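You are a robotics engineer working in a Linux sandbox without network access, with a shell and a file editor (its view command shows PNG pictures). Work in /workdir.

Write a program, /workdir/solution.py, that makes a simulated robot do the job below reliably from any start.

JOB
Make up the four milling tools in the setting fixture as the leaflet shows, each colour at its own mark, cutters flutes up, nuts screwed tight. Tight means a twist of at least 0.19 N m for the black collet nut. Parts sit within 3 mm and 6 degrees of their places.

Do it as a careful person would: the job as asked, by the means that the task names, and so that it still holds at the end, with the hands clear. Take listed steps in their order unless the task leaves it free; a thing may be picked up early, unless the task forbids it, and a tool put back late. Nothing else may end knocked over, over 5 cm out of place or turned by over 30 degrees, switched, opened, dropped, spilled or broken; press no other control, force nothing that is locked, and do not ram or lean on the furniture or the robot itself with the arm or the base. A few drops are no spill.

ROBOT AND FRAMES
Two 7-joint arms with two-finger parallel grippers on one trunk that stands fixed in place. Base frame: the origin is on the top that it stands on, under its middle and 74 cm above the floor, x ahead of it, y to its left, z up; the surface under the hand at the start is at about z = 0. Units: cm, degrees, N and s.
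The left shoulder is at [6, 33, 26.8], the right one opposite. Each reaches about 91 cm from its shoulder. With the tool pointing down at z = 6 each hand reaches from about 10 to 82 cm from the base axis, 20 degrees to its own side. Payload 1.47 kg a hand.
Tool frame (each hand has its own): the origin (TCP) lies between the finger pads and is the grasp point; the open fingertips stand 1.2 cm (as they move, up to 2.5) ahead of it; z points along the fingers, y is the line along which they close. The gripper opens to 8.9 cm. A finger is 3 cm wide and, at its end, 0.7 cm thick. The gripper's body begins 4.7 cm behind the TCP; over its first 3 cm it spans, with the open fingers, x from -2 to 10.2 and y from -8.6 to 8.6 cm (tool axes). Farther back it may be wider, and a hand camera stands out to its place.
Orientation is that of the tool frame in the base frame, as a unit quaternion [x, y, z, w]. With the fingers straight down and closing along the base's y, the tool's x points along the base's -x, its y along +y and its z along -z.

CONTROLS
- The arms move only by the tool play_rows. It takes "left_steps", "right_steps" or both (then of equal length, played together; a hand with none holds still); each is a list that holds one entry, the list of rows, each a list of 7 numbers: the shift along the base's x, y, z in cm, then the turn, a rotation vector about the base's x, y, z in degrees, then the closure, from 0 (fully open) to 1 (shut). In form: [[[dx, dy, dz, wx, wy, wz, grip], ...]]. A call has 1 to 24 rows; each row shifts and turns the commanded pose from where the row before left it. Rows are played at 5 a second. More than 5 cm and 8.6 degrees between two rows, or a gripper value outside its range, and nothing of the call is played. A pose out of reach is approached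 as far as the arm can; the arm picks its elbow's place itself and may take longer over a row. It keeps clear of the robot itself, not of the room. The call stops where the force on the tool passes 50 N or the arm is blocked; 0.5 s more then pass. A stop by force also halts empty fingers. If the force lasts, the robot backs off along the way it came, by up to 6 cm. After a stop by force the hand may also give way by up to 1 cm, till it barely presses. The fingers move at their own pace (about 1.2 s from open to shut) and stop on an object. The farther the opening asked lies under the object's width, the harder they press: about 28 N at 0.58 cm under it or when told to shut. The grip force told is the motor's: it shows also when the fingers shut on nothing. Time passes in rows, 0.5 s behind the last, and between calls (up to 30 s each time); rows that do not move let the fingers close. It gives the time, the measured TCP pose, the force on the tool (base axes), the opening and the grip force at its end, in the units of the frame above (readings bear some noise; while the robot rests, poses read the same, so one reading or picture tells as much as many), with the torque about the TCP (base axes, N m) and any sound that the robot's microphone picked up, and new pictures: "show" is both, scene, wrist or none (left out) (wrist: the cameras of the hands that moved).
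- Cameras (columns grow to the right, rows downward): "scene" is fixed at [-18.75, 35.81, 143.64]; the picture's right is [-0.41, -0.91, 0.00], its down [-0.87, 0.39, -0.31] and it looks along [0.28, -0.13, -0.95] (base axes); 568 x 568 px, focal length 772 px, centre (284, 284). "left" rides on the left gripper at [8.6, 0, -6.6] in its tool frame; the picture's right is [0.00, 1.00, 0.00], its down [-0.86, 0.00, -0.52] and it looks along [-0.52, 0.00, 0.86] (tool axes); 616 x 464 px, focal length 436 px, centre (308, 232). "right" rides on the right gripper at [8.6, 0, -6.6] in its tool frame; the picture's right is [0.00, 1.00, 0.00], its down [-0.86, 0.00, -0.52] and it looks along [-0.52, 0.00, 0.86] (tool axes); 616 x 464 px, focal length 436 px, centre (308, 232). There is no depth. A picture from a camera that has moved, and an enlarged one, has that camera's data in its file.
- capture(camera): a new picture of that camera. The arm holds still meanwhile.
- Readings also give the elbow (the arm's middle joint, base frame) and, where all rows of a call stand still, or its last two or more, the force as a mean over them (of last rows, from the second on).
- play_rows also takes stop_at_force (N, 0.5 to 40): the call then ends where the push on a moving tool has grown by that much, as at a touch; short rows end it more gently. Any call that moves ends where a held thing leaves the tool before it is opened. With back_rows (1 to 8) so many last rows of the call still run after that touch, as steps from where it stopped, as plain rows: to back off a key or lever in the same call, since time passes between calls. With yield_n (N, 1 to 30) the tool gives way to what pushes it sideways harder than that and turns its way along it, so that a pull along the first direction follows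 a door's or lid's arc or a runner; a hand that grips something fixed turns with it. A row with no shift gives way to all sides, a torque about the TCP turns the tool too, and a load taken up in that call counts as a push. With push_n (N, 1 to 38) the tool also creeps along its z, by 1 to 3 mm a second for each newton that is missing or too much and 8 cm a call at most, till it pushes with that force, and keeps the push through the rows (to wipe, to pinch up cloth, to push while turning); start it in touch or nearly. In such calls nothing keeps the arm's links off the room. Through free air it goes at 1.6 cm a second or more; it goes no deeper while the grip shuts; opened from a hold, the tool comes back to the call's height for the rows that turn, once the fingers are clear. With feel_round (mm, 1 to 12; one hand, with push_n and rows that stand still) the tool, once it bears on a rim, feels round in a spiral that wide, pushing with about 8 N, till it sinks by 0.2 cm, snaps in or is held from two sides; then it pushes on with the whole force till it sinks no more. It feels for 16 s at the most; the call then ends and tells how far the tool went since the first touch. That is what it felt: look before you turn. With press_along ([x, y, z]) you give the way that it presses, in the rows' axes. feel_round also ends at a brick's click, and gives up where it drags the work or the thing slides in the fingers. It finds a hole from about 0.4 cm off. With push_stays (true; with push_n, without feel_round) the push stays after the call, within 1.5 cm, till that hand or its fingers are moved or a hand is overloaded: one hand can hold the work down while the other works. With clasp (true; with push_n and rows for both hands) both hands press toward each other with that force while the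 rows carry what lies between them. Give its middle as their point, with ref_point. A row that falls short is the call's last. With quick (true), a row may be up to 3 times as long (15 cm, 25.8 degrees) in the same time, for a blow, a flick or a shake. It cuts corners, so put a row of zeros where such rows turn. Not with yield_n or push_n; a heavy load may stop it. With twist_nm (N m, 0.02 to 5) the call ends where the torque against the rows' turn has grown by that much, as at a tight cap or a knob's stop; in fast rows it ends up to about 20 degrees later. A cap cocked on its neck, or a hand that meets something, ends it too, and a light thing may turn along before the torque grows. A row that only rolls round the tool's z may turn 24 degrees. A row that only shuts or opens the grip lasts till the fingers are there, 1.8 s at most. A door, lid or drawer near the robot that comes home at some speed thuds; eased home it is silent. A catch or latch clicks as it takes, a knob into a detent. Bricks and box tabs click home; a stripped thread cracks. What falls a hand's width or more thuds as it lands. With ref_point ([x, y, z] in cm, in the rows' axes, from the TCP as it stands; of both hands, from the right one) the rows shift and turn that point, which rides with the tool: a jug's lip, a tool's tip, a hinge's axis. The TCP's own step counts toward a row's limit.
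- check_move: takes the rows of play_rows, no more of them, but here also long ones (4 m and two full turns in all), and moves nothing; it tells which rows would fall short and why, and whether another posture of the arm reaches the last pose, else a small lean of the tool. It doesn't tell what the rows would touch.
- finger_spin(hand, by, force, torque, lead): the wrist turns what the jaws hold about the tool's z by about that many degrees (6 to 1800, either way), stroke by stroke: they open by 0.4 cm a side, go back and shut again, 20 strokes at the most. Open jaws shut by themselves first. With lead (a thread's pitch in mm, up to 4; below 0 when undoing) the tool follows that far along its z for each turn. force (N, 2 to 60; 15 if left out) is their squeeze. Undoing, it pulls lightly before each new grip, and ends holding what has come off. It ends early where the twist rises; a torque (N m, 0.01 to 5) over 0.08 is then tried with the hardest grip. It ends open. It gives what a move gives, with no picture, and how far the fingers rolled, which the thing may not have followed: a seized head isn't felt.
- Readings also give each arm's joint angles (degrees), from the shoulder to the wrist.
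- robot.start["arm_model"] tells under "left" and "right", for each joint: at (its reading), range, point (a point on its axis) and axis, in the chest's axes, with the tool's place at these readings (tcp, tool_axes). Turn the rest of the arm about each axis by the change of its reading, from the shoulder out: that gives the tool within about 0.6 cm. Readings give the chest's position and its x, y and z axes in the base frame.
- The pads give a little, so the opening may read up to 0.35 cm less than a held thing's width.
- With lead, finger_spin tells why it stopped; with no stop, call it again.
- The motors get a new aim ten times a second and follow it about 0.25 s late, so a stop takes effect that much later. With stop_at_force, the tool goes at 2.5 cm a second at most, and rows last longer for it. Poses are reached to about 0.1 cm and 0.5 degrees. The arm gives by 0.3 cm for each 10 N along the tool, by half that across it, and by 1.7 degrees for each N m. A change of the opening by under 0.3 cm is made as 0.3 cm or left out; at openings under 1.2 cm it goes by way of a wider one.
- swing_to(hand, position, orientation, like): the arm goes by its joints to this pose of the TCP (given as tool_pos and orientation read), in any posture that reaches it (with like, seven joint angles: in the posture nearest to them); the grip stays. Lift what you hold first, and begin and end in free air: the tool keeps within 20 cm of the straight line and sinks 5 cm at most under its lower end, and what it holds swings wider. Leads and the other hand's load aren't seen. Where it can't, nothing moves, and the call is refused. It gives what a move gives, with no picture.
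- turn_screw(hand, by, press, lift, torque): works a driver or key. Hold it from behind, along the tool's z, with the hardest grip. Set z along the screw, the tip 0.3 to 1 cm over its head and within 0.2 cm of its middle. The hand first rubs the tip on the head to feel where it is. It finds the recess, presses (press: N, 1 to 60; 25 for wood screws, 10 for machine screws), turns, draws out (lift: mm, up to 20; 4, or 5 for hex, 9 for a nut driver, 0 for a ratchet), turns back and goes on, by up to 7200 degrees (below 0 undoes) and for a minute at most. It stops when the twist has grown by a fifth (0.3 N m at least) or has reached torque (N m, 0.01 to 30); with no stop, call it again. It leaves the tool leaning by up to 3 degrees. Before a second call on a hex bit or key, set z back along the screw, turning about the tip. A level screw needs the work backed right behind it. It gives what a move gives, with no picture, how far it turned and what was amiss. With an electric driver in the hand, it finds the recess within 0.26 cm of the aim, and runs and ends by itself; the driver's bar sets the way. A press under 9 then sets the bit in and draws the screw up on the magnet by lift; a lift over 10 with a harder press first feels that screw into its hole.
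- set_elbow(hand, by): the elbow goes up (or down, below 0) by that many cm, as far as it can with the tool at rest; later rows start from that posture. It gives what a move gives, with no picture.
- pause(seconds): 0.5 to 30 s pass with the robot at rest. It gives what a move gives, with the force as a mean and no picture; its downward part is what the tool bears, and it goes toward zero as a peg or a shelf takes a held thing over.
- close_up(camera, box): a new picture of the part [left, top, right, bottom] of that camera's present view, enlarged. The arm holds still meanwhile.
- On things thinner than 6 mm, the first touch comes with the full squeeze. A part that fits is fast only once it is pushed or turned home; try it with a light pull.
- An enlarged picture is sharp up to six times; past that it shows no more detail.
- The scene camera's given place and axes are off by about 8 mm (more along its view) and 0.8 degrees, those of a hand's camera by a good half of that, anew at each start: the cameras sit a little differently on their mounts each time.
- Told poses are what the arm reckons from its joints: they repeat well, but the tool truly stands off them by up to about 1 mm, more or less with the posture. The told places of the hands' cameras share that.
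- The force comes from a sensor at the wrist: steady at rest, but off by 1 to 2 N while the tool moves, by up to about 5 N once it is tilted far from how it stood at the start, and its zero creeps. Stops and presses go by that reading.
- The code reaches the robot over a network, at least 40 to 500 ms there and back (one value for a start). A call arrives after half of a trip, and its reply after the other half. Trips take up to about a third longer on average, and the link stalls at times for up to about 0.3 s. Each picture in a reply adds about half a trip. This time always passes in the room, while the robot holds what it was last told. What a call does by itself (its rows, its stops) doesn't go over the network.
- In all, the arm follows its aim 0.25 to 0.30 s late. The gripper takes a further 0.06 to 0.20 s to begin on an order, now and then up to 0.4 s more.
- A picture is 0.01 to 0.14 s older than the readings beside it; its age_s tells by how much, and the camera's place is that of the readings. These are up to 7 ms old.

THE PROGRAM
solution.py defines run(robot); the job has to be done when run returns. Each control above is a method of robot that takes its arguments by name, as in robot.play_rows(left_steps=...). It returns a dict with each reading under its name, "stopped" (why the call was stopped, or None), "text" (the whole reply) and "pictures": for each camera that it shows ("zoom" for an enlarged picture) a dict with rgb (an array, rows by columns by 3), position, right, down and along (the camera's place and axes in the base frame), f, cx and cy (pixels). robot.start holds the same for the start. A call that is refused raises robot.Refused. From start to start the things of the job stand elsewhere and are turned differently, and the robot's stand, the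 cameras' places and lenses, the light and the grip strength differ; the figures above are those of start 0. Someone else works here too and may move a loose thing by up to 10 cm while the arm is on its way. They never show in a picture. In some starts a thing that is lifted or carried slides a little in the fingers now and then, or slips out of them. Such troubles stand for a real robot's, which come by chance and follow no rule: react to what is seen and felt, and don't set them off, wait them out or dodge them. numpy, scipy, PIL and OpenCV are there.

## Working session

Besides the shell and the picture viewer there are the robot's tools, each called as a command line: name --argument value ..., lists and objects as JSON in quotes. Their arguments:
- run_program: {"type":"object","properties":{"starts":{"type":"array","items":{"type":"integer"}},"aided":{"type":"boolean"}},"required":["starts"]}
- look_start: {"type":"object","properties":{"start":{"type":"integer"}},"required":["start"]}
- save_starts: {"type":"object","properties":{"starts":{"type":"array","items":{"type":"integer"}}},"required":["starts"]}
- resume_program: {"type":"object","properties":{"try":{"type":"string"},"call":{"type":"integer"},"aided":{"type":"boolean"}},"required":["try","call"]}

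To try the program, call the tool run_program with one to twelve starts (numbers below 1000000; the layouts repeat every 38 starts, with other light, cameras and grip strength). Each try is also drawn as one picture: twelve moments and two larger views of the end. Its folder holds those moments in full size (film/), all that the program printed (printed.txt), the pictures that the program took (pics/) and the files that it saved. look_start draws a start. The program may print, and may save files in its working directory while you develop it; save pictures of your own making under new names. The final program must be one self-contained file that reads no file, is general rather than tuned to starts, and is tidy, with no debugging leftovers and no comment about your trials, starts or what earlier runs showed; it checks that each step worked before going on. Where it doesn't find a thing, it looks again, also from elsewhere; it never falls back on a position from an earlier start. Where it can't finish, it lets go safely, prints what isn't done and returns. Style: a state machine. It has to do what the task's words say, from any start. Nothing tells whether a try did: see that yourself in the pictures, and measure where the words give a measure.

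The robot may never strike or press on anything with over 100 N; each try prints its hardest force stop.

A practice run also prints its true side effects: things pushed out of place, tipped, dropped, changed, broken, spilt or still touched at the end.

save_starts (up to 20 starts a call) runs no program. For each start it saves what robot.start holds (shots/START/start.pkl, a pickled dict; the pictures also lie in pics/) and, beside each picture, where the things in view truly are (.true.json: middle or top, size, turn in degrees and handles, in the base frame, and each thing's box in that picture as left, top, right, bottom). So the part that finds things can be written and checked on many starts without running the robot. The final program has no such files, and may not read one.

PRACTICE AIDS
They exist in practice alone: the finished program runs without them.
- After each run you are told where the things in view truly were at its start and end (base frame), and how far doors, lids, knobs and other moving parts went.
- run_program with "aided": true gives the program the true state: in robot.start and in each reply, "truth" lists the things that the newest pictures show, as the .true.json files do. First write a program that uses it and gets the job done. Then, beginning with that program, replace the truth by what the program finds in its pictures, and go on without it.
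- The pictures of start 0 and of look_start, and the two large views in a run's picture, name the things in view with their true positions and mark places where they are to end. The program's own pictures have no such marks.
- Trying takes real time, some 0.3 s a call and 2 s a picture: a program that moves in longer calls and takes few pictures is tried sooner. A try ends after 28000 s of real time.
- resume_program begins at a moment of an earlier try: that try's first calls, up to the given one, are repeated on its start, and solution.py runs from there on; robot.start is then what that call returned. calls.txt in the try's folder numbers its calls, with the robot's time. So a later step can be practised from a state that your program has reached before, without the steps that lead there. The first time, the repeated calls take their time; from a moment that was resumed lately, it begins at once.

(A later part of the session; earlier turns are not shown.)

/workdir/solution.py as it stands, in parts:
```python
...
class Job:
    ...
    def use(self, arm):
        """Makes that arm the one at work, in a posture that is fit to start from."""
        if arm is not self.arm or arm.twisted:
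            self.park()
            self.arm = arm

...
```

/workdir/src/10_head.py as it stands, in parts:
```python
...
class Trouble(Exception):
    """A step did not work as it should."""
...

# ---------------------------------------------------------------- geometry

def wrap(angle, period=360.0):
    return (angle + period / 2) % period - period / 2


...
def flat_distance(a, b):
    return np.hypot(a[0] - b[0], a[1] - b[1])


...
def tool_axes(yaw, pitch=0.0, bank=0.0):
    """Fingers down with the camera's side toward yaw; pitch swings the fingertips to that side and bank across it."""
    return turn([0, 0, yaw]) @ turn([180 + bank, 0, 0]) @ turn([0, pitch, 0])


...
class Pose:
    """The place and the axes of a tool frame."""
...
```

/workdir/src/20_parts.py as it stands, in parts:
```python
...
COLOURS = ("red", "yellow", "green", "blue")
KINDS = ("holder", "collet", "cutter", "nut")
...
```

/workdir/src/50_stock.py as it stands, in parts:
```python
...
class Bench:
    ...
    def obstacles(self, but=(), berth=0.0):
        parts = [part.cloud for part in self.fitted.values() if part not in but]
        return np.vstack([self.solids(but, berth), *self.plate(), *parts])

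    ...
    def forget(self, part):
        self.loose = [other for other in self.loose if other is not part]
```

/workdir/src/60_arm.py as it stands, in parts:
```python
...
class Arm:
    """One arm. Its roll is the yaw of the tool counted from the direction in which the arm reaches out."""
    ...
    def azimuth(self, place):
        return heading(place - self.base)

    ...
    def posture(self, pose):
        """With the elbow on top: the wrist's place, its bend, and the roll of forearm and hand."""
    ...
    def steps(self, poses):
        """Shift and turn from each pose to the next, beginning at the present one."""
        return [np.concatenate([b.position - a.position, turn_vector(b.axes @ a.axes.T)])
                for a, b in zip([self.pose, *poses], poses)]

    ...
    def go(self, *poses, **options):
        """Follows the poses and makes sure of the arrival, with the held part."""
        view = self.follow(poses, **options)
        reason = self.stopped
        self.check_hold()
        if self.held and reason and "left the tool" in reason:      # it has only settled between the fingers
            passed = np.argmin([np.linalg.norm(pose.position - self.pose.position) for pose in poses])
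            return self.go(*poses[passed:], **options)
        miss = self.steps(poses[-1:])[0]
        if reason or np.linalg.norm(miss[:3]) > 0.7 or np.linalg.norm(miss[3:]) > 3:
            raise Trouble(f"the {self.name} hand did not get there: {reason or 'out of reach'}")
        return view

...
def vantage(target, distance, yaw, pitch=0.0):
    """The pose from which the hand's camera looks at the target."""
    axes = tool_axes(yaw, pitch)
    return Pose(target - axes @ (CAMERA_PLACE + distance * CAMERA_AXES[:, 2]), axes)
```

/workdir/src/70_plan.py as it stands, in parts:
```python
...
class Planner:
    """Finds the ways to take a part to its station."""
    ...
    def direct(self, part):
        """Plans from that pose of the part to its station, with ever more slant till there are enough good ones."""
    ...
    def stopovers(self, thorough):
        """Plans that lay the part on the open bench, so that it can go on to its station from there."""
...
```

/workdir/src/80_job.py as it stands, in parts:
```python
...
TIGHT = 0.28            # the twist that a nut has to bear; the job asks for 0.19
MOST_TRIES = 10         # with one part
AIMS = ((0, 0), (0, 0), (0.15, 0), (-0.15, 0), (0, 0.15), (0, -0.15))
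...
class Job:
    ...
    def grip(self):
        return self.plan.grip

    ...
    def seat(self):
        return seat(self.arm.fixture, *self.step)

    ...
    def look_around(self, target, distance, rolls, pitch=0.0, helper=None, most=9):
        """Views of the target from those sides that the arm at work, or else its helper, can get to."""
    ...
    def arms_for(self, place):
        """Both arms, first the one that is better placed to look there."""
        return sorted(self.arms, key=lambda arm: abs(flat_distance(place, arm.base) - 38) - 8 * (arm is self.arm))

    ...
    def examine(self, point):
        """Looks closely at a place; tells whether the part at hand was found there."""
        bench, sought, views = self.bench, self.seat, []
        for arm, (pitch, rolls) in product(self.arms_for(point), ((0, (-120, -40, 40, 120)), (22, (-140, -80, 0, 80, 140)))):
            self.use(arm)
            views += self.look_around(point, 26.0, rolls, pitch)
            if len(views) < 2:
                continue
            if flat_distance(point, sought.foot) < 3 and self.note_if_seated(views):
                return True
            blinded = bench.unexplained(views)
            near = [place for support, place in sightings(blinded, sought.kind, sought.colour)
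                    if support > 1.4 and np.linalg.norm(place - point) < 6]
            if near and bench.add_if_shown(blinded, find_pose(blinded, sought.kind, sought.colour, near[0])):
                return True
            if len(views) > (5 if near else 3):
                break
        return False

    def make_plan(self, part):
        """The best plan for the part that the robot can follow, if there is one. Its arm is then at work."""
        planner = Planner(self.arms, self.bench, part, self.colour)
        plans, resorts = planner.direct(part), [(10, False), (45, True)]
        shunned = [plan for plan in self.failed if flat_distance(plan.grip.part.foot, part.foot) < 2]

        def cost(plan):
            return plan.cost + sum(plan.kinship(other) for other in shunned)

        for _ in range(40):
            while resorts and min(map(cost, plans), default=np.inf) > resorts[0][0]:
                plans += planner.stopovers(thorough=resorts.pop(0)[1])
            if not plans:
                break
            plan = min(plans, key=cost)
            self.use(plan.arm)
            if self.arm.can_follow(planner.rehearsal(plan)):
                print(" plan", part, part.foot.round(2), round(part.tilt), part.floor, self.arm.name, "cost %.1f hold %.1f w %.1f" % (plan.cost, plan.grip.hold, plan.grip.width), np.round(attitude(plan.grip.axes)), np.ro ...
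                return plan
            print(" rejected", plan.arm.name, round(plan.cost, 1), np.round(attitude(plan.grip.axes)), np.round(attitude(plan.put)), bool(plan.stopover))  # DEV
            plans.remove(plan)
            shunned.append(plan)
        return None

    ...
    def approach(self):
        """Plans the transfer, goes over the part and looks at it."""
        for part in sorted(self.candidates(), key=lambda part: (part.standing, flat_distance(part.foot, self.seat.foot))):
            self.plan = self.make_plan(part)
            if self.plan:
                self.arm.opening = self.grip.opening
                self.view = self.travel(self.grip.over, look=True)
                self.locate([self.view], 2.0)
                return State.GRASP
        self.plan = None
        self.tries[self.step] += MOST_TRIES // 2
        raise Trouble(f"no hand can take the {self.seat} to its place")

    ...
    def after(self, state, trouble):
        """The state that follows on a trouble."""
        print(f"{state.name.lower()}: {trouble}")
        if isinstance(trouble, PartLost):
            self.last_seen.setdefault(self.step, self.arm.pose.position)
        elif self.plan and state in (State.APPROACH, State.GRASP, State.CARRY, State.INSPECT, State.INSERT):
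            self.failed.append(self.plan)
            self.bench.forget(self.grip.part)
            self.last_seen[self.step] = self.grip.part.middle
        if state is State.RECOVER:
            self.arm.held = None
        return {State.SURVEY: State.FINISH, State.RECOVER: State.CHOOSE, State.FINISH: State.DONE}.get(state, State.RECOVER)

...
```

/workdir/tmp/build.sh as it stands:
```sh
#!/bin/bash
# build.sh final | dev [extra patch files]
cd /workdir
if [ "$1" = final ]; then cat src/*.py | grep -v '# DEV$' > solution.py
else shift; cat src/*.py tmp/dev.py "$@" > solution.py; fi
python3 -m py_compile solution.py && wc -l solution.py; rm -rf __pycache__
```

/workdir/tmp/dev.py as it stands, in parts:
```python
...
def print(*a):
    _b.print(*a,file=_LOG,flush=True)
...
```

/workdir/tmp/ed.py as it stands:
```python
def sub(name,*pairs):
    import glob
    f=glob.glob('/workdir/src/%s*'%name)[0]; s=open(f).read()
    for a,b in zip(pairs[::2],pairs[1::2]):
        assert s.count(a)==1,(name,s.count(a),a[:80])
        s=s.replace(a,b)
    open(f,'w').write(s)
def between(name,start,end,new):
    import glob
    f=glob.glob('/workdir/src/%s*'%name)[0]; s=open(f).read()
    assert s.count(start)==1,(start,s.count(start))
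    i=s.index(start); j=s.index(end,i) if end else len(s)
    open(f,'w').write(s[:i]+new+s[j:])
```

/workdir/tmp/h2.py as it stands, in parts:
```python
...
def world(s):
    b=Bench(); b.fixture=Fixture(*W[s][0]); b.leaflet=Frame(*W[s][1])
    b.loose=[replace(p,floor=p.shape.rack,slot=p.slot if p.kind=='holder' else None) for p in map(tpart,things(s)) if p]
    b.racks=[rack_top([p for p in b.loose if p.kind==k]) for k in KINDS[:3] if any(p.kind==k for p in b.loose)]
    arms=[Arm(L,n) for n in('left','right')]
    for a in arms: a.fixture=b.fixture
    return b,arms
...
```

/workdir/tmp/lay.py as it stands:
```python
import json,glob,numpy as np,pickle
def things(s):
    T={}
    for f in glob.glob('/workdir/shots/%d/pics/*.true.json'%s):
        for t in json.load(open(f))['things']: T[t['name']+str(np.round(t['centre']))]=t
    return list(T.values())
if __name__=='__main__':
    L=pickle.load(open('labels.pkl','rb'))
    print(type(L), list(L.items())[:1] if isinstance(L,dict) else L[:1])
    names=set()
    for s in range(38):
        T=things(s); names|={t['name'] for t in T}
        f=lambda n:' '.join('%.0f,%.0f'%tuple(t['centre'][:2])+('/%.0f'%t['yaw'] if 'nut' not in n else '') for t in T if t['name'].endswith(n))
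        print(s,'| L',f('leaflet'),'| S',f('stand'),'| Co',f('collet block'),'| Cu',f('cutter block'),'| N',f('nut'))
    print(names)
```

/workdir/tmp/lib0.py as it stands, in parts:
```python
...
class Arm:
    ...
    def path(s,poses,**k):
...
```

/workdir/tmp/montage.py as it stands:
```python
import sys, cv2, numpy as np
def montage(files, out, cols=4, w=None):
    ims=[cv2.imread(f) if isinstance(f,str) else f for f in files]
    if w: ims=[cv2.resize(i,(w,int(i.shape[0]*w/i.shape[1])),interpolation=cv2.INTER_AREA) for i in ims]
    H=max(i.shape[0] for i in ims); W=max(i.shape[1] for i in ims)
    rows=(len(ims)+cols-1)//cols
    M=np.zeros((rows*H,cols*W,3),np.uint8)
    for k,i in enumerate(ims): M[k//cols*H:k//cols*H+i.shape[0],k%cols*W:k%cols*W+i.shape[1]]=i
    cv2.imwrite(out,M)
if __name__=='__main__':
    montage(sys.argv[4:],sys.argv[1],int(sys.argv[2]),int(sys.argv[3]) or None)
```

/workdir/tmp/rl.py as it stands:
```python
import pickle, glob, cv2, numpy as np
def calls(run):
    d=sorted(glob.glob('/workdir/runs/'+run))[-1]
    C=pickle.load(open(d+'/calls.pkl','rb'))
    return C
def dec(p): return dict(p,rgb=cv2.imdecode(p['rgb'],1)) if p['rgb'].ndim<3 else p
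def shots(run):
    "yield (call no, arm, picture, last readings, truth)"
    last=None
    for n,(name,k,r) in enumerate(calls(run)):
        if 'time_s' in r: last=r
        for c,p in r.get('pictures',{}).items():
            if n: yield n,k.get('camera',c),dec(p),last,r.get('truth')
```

View /workdir/tmp/m.jpg

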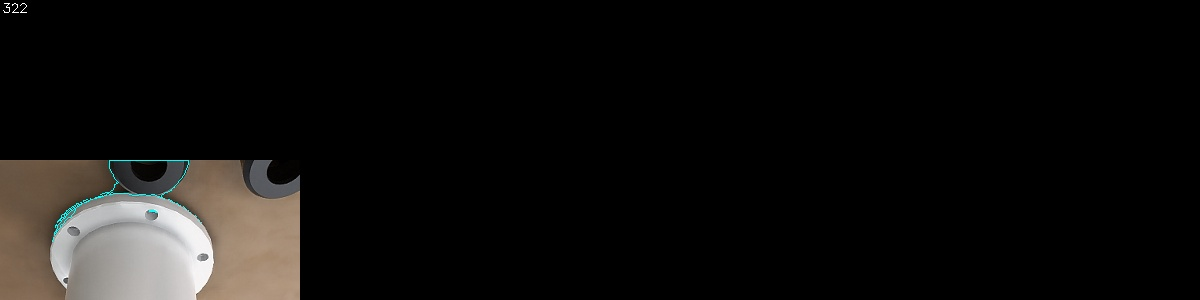

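```bash
cd /workdir/tmp; cat > i6.py <<'E'
from lib import *
import re,os
class L: latest={'chest position':[0,0,26.8]}
A={'l':Arm(L,'left'),'r':Arm(L,'right')}
for d in sorted(glob.glob('/workdir/runs/*')):
    if not os.path.exists(d+'/log.txt'): continue
    best=None
    for l in open(d+'/log.txt'):
        m=re.match(r'  #(\d+) \d+ ([lr]) [\d.]+ ([-\d.,]+) yp ([-\d.,]+) .* j ([-\d,]+)(.*)',l)
        if not m: continue
        j=np.array(m.group(5).split(','),float)
        if j[3]<166 and 'out of reach' not in l: continue
        a=A[m.group(2)]; p=Pose(np.array(m.group(3).split(','),float),tool_axes(*map(float,m.group(4).split(','))))
        st=np.linalg.norm(a.posture(p)[0]-a.shoulder)
        t=(round(st,1),m.group(1),m.group(2),m.group(3),m.group(4),m.group(5))
        if 'out of reach' in l: print(d[-12:],'FAIL',*t,re.findall(r'\(row \d+: (.*?)[;)]',l))
        elif not best or t<best: best=t
    if best and best[0]<18.3: print(d[-12:],*best)
E
python3 i6.py | cut -c1-170
```

```text
s/012_start0 17.5 74 l 24.99,43.86,12.24 -58.7,0.2 -10,-51,-24,172,-22,58,-72
/012_start10 17.6 161 l 20.22,35.35,9.09 -0.2,-20.1 -5,-39,-1,173,-3,67,-4
013_start101 FAIL 50.8 20 r 22.25,20.04,19.14 169.8,-0.1 67,18,7,100,-2,62,-95 ['the arm would meet the other arm']
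013_start102 16.7 221 r 13.26,-19.46,3.51 74.8,-20.0 33,-28,42,174,21,50,-23
013_start103 FAIL 61.3 341 l 17.68,-32.17,16.9 0.1,-10.0 73,45,6,62,6,76,76 ['the arm would meet the other arm']
013_start103 FAIL 61.5 346 l 17.7,-32.24,16.99 -0.5,-10.1 73,46,7,60,5,77,76 ['the arm would meet the other arm']
013_start103 FAIL 61.4 349 l 17.69,-32.24,16.93 -0.5,-10.1 73,46,6,60,5,77,76 ['the arm would meet the other arm']
013_start103 FAIL 61.4 352 l 17.69,-32.24,16.93 -0.5,-10.1 73,46,6,60,5,77,76 ['the arm would meet the other arm']
013_start103 FAIL 61.4 355 l 17.69,-32.24,16.93 -0.5,-10.1 73,46,6,60,5,77,76 ['the arm would meet the other arm']
013_start103 FAIL 61.4 358 l 17.69,-32.24,16.93 -0.5,-10.1 73,46,6,60,5,77,76 ['the arm would meet the other arm']
013_start103 FAIL 61.4 361 l 17.69,-32.24,16.93 -0.5,-10.1 73,46,6,60,5,77,76 ['the arm would meet the other arm']
013_start103 FAIL 61.4 364 l 17.69,-32.24,16.93 -0.5,-10.1 73,46,6,60,5,77,76 ['the arm would meet the other arm']
013_start103 FAIL 61.4 367 l 17.69,-32.24,16.93 -0.5,-10.1 73,46,6,60,5,77,76 ['the arm would meet the other arm']
013_start103 16.5 74 l 24.6,42.08,12.19 -59.7,-0.1 -8,-55,-22,174,-20,60,-70
013_start104 15.9 361 r 12.97,-25.01,3.6 75.2,-30.0 35,-26,34,176,10,56,-21
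015_start105 17.2 375 r 20.98,-52.73,3.32 14.8,0.3 -8,-25,-58,171,-44,31,-38
015_start106 16.9 230 r 11.81,-43.38,3.58 -29.8,-30.1 -33,-21,-16,174,-17,56,-4
015_start107 16.4 218 r 18.23,-35.81,3.66 -60.3,-30.2 -32,-21,-1,175,16,55,15
015_start108 17.2 344 r 13.02,-24.07,3.67 59.6,-30.0 17,-27,48,173,20,59,-20
015_start109 16.6 157 l 24.74,46.19,8.78 30.4,0.2 -25,-38,-13,174,-13,44,4
015_start110 16.9 272 r 13.28,-14.3,3.38 74.8,-9.7 55,-22,19,174,10,37,-12
015_start111 FAIL 52.7 19 r 24.75,21.08,19.82 74.5,0.0 61,21,12,94,-5,65,-0 ['the arm would meet the other arm']
015_start112 16.4 375 r 19.57,-13.26,3.31 120.3,0.1 82,-22,-36,174,-29,26,-46
015_start115 17.7 314 r 14.04,-17.15,3.59 105.3,-20.0 66,-20,8,173,-11,45,-22
015_start117 17.0 46 l 19.94,35.84,12.59 67.9,-19.8 -21,-56,-11,174,4,76,40
016_start118 17.4 107 l 22.03,47.79,12.18 93.0,0.0 -53,-48,12,173,11,56,42
016_start119 16.8 72 l 18.81,42.78,12.39 60.1,-9.7 -28,-57,-16,174,-9,71,28
016_start121 16.7 61 l 26.97,34.27,12.19 68.8,0.2 9,-52,-15,174,-14,58,76
016_start122 12.6 294 r 30.4,-20.69,18.59 25.9,29.9 73,-95,-47,177,-69,76,45
016_start124 17.6 233 l 20.24,35.33,9.13 0.1,-19.9 -10,-40,4,173,1,67,-7
s/018_start1 FAIL 27.1 84 r 29.99,-70.04,3.04 -57.2,59.4 24,-78,-115,156,-175,52,94 ['joint 5 at its end (1 is at the shoulder']
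s/018_start1 FAIL 25.4 87 r 30.05,-70.13,7.51 -57.1,64.1 17,-83,-111,159,-175,52,88 ['joint 5 at its end (1 is at the shoulder']
s/018_start1 FAIL 27.5 134 r 30.07,-70.13,2.43 -56.5,58.8 18,-90,-118,155,-175,52,80 ['joint 5 at its end (1 is at the shoulder']
s/018_start1 FAIL 25.5 137 r 30.09,-70.09,7.35 -57.1,63.8 16,-84,-112,159,-175,52,86 ['joint 5 at its end (1 is at the shoulder']
s/018_start1 FAIL 27.3 185 r 30.04,-70.06,2.93 -57.0,59.2 19,-87,-117,155,-175,52,83 ['joint 5 at its end (1 is at the shoulder']
s/018_start1 FAIL 25.4 188 r 30.04,-70.14,7.44 -56.6,64.1 13,-92,-114,159,-175,51,78 ['joint 5 at its end (1 is at the shoulder']
s/018_start1 FAIL 27.1 234 r 30.03,-69.99,2.92 -57.0,59.6 25,-75,-115,155,-176,51,97 ['joint 5 at its end (1 is at the shoulder']
s/018_start1 FAIL 25.4 237 r 30.15,-70.07,7.39 -57.4,64.0 21,-74,-109,159,-175,52,98 ['joint 5 at its end (1 is at the shoulder']
s/018_start1 FAIL 25.3 286 r 30.02,-70,7.41 -57.2,63.9 17,-83,-111,159,-175,52,87 ['joint 5 at its end (1 is at the shoulder']
s/018_start1 FAIL 27.3 332 r 30.06,-70.1,2.96 -57.1,59.3 22,-81,-116,155,-176,52,91 ['joint 5 at its end (1 is at the shoulder']
s/018_start1 FAIL 25.5 335 r 30.08,-70.12,7.44 -57.1,63.9 18,-81,-110,159,-175,52,90 ['joint 5 at its end (1 is at the shoulder']
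s/019_start1 FAIL 55.1 42 l 20.7,-19.67,9.88 -121.8,-23.2 -69,-44,140,87,10,74,-51 ["the arm would meet the robot's body"]
s/019_start1 FAIL 55.1 43 l 20.69,-19.66,9.88 -121.8,-23.2 -69,-44,140,87,10,74,-51 ["the arm would meet the robot's body"]
s/019_start1 FAIL 55.1 44 l 20.69,-19.66,9.88 -121.8,-23.2 -69,-44,140,87,10,74,-51 ["the arm would meet the robot's body"]
s/019_start1 FAIL 55.1 45 l 20.69,-19.66,9.88 -121.8,-23.2 -69,-44,140,87,10,74,-51 ["the arm would meet the robot's body"]
s/019_start1 FAIL 55.1 46 l 20.69,-19.67,9.88 -121.8,-23.2 -69,-44,140,87,10,74,-51 ["the arm would meet the robot's body"]
s/019_start1 FAIL 55.1 47 l 20.69,-19.67,9.88 -121.8,-23.2 -69,-44,140,87,10,74,-51 ["the arm would meet the robot's body"]
s/019_start1 FAIL 55.1 48 l 20.69,-19.67,9.88 -121.8,-23.2 -69,-44,140,87,10,74,-51 ["the arm would meet the robot's body"]
s/019_start1 FAIL 55.2 49 l 20.6,-19.72,9.86 -121.8,-23.2 -69,-44,140,87,10,74,-51 ["the arm would meet the robot's body"]
s/019_start1 FAIL 55.2 50 l 20.61,-19.71,9.86 -121.8,-23.2 -69,-44,140,87,10,74,-51 ["the arm would meet the robot's body"]
s/019_start1 FAIL 55.2 51 l 20.61,-19.72,9.86 -121.8,-23.2 -69,-44,140,87,10,74,-51 ["the arm would meet the robot's body"]
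s/019_start1 FAIL 55.1 52 l 20.65,-19.79,9.88 -122.3,-22.9 -69,-43,140,87,10,74,-52 ["the arm would meet the robot's body"]
s/019_start1 FAIL 55.1 53 l 20.64,-19.78,9.88 -122.3,-22.9 -69,-43,140,87,10,74,-52 ["the arm would meet the robot's body"]
s/019_start1 FAIL 55.1 54 l 20.65,-19.78,9.88 -122.3,-22.9 -69,-43,140,87,10,74,-52 ["the arm would meet the robot's body"]
s/019_start1 FAIL 55.1 55 l 20.65,-19.78,9.88 -122.3,-22.9 -69,-43,140,87,10,74,-52 ["the arm would meet the robot's body"]
023_start125 FAIL 15.8 608 r 16,-31.63,3.63 15.0,-29.7 -1,-24,16,176,5,57,-7 ["the arm would meet the robot's body"]
023_start125 FAIL 15.8 610 r 16,-31.63,3.63 15.0,-29.7 -1,-24,16,176,5,57,-7 ["the arm would meet the robot's body"]
023_start125 FAIL 15.8 635 r 16.01,-31.63,3.62 15.0,-29.7 -1,-24,15,176,5,57,-7 ["the arm would meet the robot's body"]
023_start125 15.8 607 r 16,-31.63,3.63 15.0,-29.7 -1,-24,16,176,5,57,-7
025_start125 FAIL 58.0 400 l 15.91,-31.36,10.26 15.0,-30.2 -79,-56,130,73,70,84,58 ["the arm would meet the robot's body"]
025_start125 17.4 354 r 15.75,-17.95,3.77 134.9,-29.9 46,-24,42,175,-10,43,-42
025_start126 FAIL 63.2 835 r 35.2,21.63,24.22 2.1,-20.2 54,74,-6,-3,24,121,60 ['joint 4 at its end (1 is at the shoulder']
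025_start126 FAIL 63.0 836 r 35.24,21.5,24.43 1.6,-19.7 54,74,-6,-4,24,121,61 ['joint 4 at its end (1 is at the shoulder']
025_start126 FAIL 63.0 840 r 35.45,21.21,24.55 1.6,-19.8 54,74,-6,-4,24,122,61 ['joint 4 at its end (1 is at the shoulder']
025_start126 FAIL 63.0 841 r 35.53,21.05,24.61 1.7,-19.9 54,73,-6,-3,24,122,60 ['joint 4 at its end (1 is at the shoulder']
025_start126 FAIL 62.9 845 r 35.65,20.78,24.67 1.8,-19.9 53,74,-6,-4,24,122,60 ['joint 4 at its end (1 is at the shoulder']
025_start126 FAIL 62.8 846 r 35.97,20.35,25 1.2,-20.0 53,73,-6,-3,24,123,61 ['joint 4 at its end (1 is at the shoulder']
025_start126 FAIL 62.7 850 r 36.12,20.07,25.07 1.2,-20.2 53,73,-6,-4,24,123,60 ['joint 4 at its end (1 is at the shoulder']
025_start126 FAIL 62.6 851 r 36.46,19.63,25.34 0.7,-19.8 52,72,-6,-3,24,124,61 ['joint 4 at its end (1 is at the shoulder']
025_start126 FAIL 62.5 856 r 36.59,19.37,25.42 0.7,-19.9 52,73,-6,-4,24,124,60 ['joint 4 at its end (1 is at the shoulder']
025_start126 FAIL 62.4 857 r 37.03,18.87,25.67 0.3,-19.7 52,72,-9,-4,26,124,60 ['joint 4 at its end (1 is at the shoulder']
025_start126 FAIL 62.3 862 r 37.13,18.63,25.81 0.4,-19.7 51,72,-9,-4,26,125,60 ['joint 4 at its end (1 is at the shoulder']
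025_start126 FAIL 62.3 863 r 37.46,18.2,26.1 -0.1,-19.9 51,72,-9,-3,26,125,60 ['joint 4 at its end (1 is at the shoulder']
025_start126 FAIL 62.2 868 r 37.6,17.93,26.18 -0.1,-19.9 51,72,-9,-4,26,126,60 ['joint 4 at its end (1 is at the shoulder']
025_start126 FAIL 62.1 869 r 38.01,17.39,26.53 -0.5,-19.7 50,71,-9,-3,26,126,60 ['joint 4 at its end (1 is at the shoulder']
025_start126 FAIL 62.0 874 r 38.12,17.12,26.55 -0.5,-19.7 50,72,-9,-4,26,127,60 ['joint 4 at its end (1 is at the shoulder']
025_start126 FAIL 62.0 875 r 38.32,16.79,26.64 -0.5,-19.8 50,71,-9,-3,26,127,60 ['joint 4 at its end (1 is at the shoulder']
025_start126 FAIL 61.9 880 r 38.45,16.54,26.76 -0.5,-19.8 50,71,-9,-4,26,127,60 ['joint 4 at its end (1 is at the shoulder']
025_start126 FAIL 61.7 881 r 38.67,16.23,26.86 -0.9,-19.3 49,71,-9,-5,26,128,60 ['joint 4 at its end (1 is at the shoulder']
025_start126 FAIL 61.7 886 r 38.76,16,26.95 -1.0,-19.5 49,71,-10,-4,26,128,60 ['joint 4 at its end (1 is at the shoulder']
025_start126 FAIL 61.7 887 r 38.96,15.68,27.09 -0.8,-19.6 49,71,-10,-4,26,128,59 ['joint 4 at its end (1 is at the shoulder']
025_start126 FAIL 61.7 892 r 39.15,15.5,27.25 -1.0,-19.5 48,70,-10,-4,26,128,59 ['joint 4 at its end (1 is at the shoulder']
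025_start126 FAIL 61.7 893 r 39.27,15.25,27.35 -0.9,-19.8 48,70,-14,-2,29,128,59 ['joint 4 at its end (1 is at the shoulder']
025_start126 FAIL 61.6 898 r 39.42,14.92,27.38 -1.0,-19.8 48,70,-14,-3,29,129,59 ['joint 4 at its end (1 is at the shoulder']
025_start126 FAIL 61.5 899 r 39.54,14.67,27.5 -1.5,-19.8 47,70,-14,-4,30,129,59 ['joint 4 at its end (1 is at the shoulder']
025_start126 FAIL 61.5 905 r 39.75,14.45,27.57 -1.5,-19.9 47,70,-16,-3,31,129,58 ['joint 4 at its end (1 is at the shoulder']
025_start126 FAIL 61.5 906 r 39.88,14.18,27.67 -1.3,-19.9 47,70,-15,-3,31,130,58 ['joint 4 at its end (1 is at the shoulder']
025_start126 FAIL 61.4 912 r 39.99,13.91,27.79 -1.4,-19.9 45,62,-136,-4,152,131,58 ['joint 4 at its end (1 is at the shoulder']
025_start126 FAIL 61.4 913 r 40.12,13.65,27.89 -1.4,-20.1 45,63,-136,-3,152,132,58 ['joint 4 at its end (1 is at the shoulder']
025_start126 FAIL 61.3 919 r 40.3,13.36,27.93 -1.4,-20.0 44,62,-139,-4,155,132,58 ['joint 4 at its end (1 is at the shoulder']
025_start126 FAIL 61.3 920 r 40.46,13.08,28.1 -1.4,-20.0 44,62,-139,-4,155,132,58 ['joint 4 at its end (1 is at the shoulder']
025_start126 FAIL 61.2 926 r 40.57,12.86,28.21 -1.8,-20.0 45,62,-149,-3,164,132,58 ['joint 4 at its end (1 is at the shoulder']
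025_start126 FAIL 61.1 927 r 40.67,12.59,28.22 -1.7,-19.9 44,61,-148,-4,164,132,58 ['joint 4 at its end (1 is at the shoulder']
025_start126 FAIL 61.1 933 r 40.82,12.33,28.3 -1.7,-20.0 44,62,-148,-3,164,133,57 ['joint 4 at its end (1 is at the shoulder']
025_start126 FAIL 61.1 934 r 40.94,12.14,28.38 -1.6,-20.1 44,62,-148,-3,164,133,57 ['joint 4 at its end (1 is at the shoulder']
025_start126 FAIL 61.1 940 r 41.06,11.87,28.51 -1.6,-20.2 45,61,-160,-4,175,133,57 ['joint 4, 5 at its end (1 is at the shoulder']
025_start126 FAIL 61.0 941 r 41.18,11.63,28.59 -1.7,-20.1 44,60,-160,-4,175,133,57 ['joint 4, 5 at its end (1 is at the shoulder']
025_start126 FAIL 61.0 946 r 41.32,11.37,28.66 -2.2,-20.3 44,61,-160,-3,175,134,57 ['joint 4, 5 at its end (1 is at the shoulder']
025_start126 FAIL 61.0 947 r 41.41,11.1,28.81 -2.2,-20.3 44,60,-160,-4,175,134,57 ['joint 4, 5 at its end (1 is at the shoulder']
025_start126 FAIL 60.9 952 r 41.53,10.84,28.89 -2.2,-20.3 44,60,-160,-4,175,134,57 ['joint 4, 5 at its end (1 is at the shoulder']
025_start126 FAIL 61.0 953 r 41.69,10.68,28.97 -2.2,-20.4 44,61,-160,-2,174,135,57 ['joint 4, 5 at its end (1 is at the shoulder']
025_start126 FAIL 60.8 958 r 41.77,10.33,29.01 -2.2,-20.4 43,60,-160,-3,174,135,56 ['joint 4, 5 at its end (1 is at the shoulder']
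025_start126 FAIL 60.8 959 r 41.85,10.17,29.11 -2.2,-20.4 43,60,-160,-4,174,135,56 ['joint 4, 5 at its end (1 is at the shoulder']
025_start126 FAIL 60.8 964 r 41.96,9.92,29.23 -2.2,-20.4 43,60,-160,-4,174,135,56 ['joint 4, 5 at its end (1 is at the shoulder']
025_start126 FAIL 60.9 965 r 42.06,9.68,29.31 -2.0,-20.7 43,60,-160,-3,174,136,56 ['joint 4, 5 at its end (1 is at the shoulder']
025_start126 FAIL 60.8 970 r 42.19,9.43,29.42 -2.0,-20.7 43,60,-160,-3,174,136,56 ['joint 4, 5 at its end (1 is at the shoulder']
025_start126 FAIL 60.8 971 r 42.3,9.18,29.52 -2.0,-20.7 42,60,-160,-4,174,136,55 ['joint 4, 5 at its end (1 is at the shoulder']
025_start126 FAIL 60.7 976 r 42.41,8.92,29.51 -2.6,-20.7 42,60,-159,-3,173,137,56 ['joint 4, 5 at its end (1 is at the shoulder']
025_start126 FAIL 60.7 977 r 42.53,8.64,29.69 -2.5,-20.7 42,60,-159,-3,173,137,55 ['joint 4, 5 at its end (1 is at the shoulder']
025_start126 FAIL 60.6 981 r 42.67,8.4,29.7 -2.5,-20.7 42,60,-159,-4,173,137,55 ['joint 4, 5 at its end (1 is at the shoulder']
025_start126 FAIL 60.5 982 r 42.75,8.12,29.81 -2.7,-20.6 41,59,-159,-4,172,137,55 ['joint 4, 5 at its end (1 is at the shoulder']
025_start126 16.8 61 l 18.03,50.47,11.97 82.7,0.0 -48,-50,-9,174,-8,56,33
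025_start127 13.1 425 r 22.74,-41.81,3.48 -86.3,-6.7 -51,-20,29,171,13,44,51
025_start128 FAIL 15.7 849 r 31.67,-36.11,15.57 -0.5,16.2 -144,77,132,172,-56,69,32 ["the arm would meet the robot's body"]
025_start128 17.3 121 l 19.28,41.83,12.6 99.4,-19.4 -53,-52,0,173,15,73,40
026_start125 16.4 141 r 28.07,-18.19,16.74 -14.6,70.0 60,-34,29,176,-60,67,140
026_start129 17.1 466 l 10.27,57.36,2.61 59.3,0.1 -71,-15,-11,174,-8,21,-15
026_start130 10.6 243 r 17.75,-40.39,4.71 -178.7,9.8 -87,-32,49,171,36,64,103
026_start131 12.1 197 l 10.19,13.87,3.65 150.0,-0.1 49,-27,46,173,18,41,-136
028_start161 17.2 378 r 21.27,-28.67,3.63 15.1,-19.6 -20,-28,45,173,26,52,-18
028_start163 FAIL 18.2 319 r 16,-31.49,10.45 14.9,-30.1 -19,-47,36,171,18,82,-22 ["the arm would meet the robot's body"]
028_start163 16.7 275 l 8.32,8.74,3.49 -75.0,0.2 50,-23,46,173,36,28,-14
028_start165 17.6 61 l 16.74,18.59,12.42 -97.7,-10.0 19,-66,46,171,34,76,-70
028_start168 17.1 341 r 28.77,-13.53,23.43 9.7,42.3 28,-73,36,176,13,38,34
028_start170 16.0 256 r 11.37,-19.55,3.64 60.1,-20.0 34,-30,40,175,27,53,-14
028_start171 17.6 83 l 19.19,47.06,12.61 112.4,-9.8 -53,-50,-3,173,7,63,54
028_start173 17.3 113 l 23.64,33.79,12.59 -42.8,-9.5 -8,-54,15,174,6,67,-46
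028_start175 15.5 412 r 13.1,-20.88,3.67 60.0,-19.9 32,-31,36,176,23,53,-16
028_start180 17.6 377 r 25.7,-39.44,3.39 -15.1,-9.9 -11,-20,-8,173,-6,36,2
028_start183 FAIL 19.3 213 r 18.07,-35.79,9.88 -75.1,-39.7 -37,-30,-11,170,14,75,22 ["the arm would meet the robot's body"]
028_start183 FAIL 63.6 230 l 17.95,-35.01,4.56 -16.9,-9.9 -96,-57,167,62,26,63,47 ['the arm would meet the other arm']
028_start183 16.9 246 r 22.04,-32.85,16.96 29.5,0.7 3,-75,-2,174,-2,80,-27
```

```bash
cd /workdir/tmp; cat > e.py <<'E'
from ed import *
sub('10','''# ---------------------------------------------------------------- geometry
''','''class OutOfReach(Trouble):
    """The arm fell short of a pose, though it met nothing."""


# ---------------------------------------------------------------- geometry
''')
sub('60','''        miss = self.steps(poses[-1:])[0]
        if reason or np.linalg.norm(miss[:3]) > 0.7 or np.linalg.norm(miss[3:]) > 3:
            raise Trouble(f"the {self.name} hand did not get there: {reason or 'out of reach'}")
''','''        if reason:
            raise Trouble(reason)
        miss = self.steps(poses[-1:])[0]
        if np.linalg.norm(miss[:3]) > 0.7 or np.linalg.norm(miss[3:]) > 3:
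            raise OutOfReach(f"the {self.name} hand did not get there")
''')
sub('80','''            self.use(plan.arm)
            if self.arm.can_follow''','''            self.use(plan.arm)
            self.arm.opening = plan.grip.opening
            if self.arm.can_follow''',
'''                self.arm.opening = self.grip.opening
''','',
'''            self.failed.append(self.plan)
            self.bench.forget(self.grip.part)
            self.last_seen[self.step] = self.grip.part.middle
''','''            self.failed.append(self.plan)
            if self.arm.held or not isinstance(trouble, OutOfReach):
                self.bench.forget(self.grip.part)
                self.last_seen[self.step] = self.grip.part.middle
''',
'''        for arm, (pitch, rolls) in product(self.arms_for(point), ((0, (-120, -40, 40, 120)), (22, (-140, -80, 0, 80, 140)))):
            self.use(arm)
            views += self.look_around(point, 26.0, rolls, pitch)
''','''        for arm, way in product(self.arms_for(point), CLOSE_LOOKS):
            self.use(arm)
            views += self.look_around(point, *way)
''',
'''MOST_TRIES = 10 ''','''CLOSE_LOOKS = ((26.0, (-120, -40, 40, 120), 0.0), (26.0, (-140, -80, 0, 80, 140), 22.0), (37.0, (-70, -25, 25, 70), 0.0))
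MOST_TRIES = 10 ''')
E
python3 e.py; cat > h3.py <<'E'
from h2 import *
print('missing',sorted(set(range(38))-set(W)))
for s in map(int,sys.argv[1:]):
    b,arms=world(s)
    for k,c in product(KINDS[:3],COLOURS): b.fitted[k,c]=seat(b.fixture,k,c)
    b.loose=[p for p in b.loose if p.kind=='nut']
    p=min(b.loose,key=lambda p:flat_distance(p.foot,arms[1].base)); b.loose=[p]
    pl=Planner(arms,b,p,'blue'); D=sorted(pl.direct(p),key=lambda q:q.cost); S=sorted(pl.stopovers(False),key=lambda q:q.cost)
    f=lambda q:'%s%.0f:%.0f/%.0f/%.0f'%(q.arm.name[0],q.cost,wrap(q.grip.yaw),q.grip.pitch,q.grip.bank)
    nv=[[sum(a.cost(vantage(p.middle,d,a.azimuth(p.middle)+r,pi),8.9,b.obstacles())<2 for r in ro) for d,ro,pi in CLOSE_LOOKS] for a in arms]
    print(s,p.foot[:2],'views',np.array(nv).tolist(),len(D),*map(f,D[:5]),'|',*list({f(q).split(':')[1]:f(q) for q in S[::-1]}.values())[::-1][:5],flush=True)
E
python3 h3.py 11 28 32 7 37 27 18 0 31 13 16
```

```text
missing [24, 25, 35]
11 [ 15.8 -31.7] views [[1, 0, 0], [0, 0, 4]] 10 l4:0/-30/0 l4:15/-30/0 l4:0/-20/0 l5:15/-20/0 r6:0/-30/0 | l7:0/-20/0 l7:15/-20/0 l13:-15/-20/0 l7:15/-30/0 l7:0/-30/0
28 [ 12.8 -25.7] views [[1, 0, 1], [0, 0, 4]] 6 l6:60/-30/0 l6:60/-20/0 r7:60/-30/0 r9:60/-40/0 l10:60/-40/0 | l9:60/-20/0 l8:60/-30/0 l22:-120/50/0
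32 [ 12.6 -24.7] views [[1, 0, 1], [2, 0, 4]] 13 l3:45/-20/0 l3:45/-30/0 l4:60/-30/0 l4:60/-20/0 l4:30/-20/0 | l5:45/-20/0 l5:60/-20/0 l6:30/-20/0 l5:45/-30/0 l5:60/-30/0
7 [ 15.7 -38.5] views [[0, 0, 0], [2, 0, 4]] 13 r3:-45/-30/0 r3:-30/-30/0 r4:-15/-30/0 r4:-60/-30/0 r5:0/-30/0 | r6:-45/-30/0 r6:-30/-30/0 r6:-15/-30/0 r7:-60/-30/0 r7:0/-30/0
37 [ 14.7 -40.2] views [[0, 0, 0], [2, 0, 4]] 13 r3:-45/-30/0 r3:-60/-30/0 r4:-30/-30/0 r4:-15/-30/0 r5:-75/-30/0 | r6:-45/-30/0 r6:-60/-30/0 r6:-30/-30/0 r6:-15/-30/0 r7:-75/-30/0
27 [ 17.5 -32.1] views [[1, 0, 0], [2, 0, 4]] 16 l2:0/-20/0 l2:15/-20/0 l3:30/-20/0 l4:45/-20/0 r4:-15/-30/0 | l4:0/-20/0 l4:15/-20/0 l5:30/-20/0 l5:45/-20/0 r6:0/-30/0
18 [ 16.6 -37.8] views [[0, 0, 0], [2, 0, 4]] 16 r3:-45/-30/0 r4:-60/-30/0 r4:-30/-30/0 r4:-15/-30/0 r4:0/-30/0 | r5:-45/-30/0 r6:-30/-30/0 r6:-15/-30/0 r6:-60/-30/0 r6:0/-30/0
0 [ 17.  -28.8] views [[2, 0, 0], [2, 0, 4]] 8 l2:15/-20/0 l2:30/-20/0 l2:0/-20/0 l3:-15/-20/0 l3:45/-20/0 | l4:15/-20/0 l4:30/-20/0 l4:0/-20/0 l4:45/-20/0 l4:-15/-20/0
31 [ 17.9 -35.2] views [[1, 0, 0], [2, 0, 4]] 1 r8:-75/-40/0 |
13 [ 20.1 -29.2] views [[2, 1, 0], [2, 0, 4]] 0 |
16 [ 13.1 -42.2] views [[0, 0, 0], [2, 0, 4]] 14 r3:-75/-30/0 r3:-60/-30/0 r3:-45/-30/0 r3:-30/-30/0 r4:-90/-30/0 | r5:-45/-30/0 r5:-60/-30/0 r5:-30/-30/0 r5:-75/-30/0 r6:-15/-30/0
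```

```bash
cd /workdir; tmp/build.sh dev
```

```text
2124 solution.py
```

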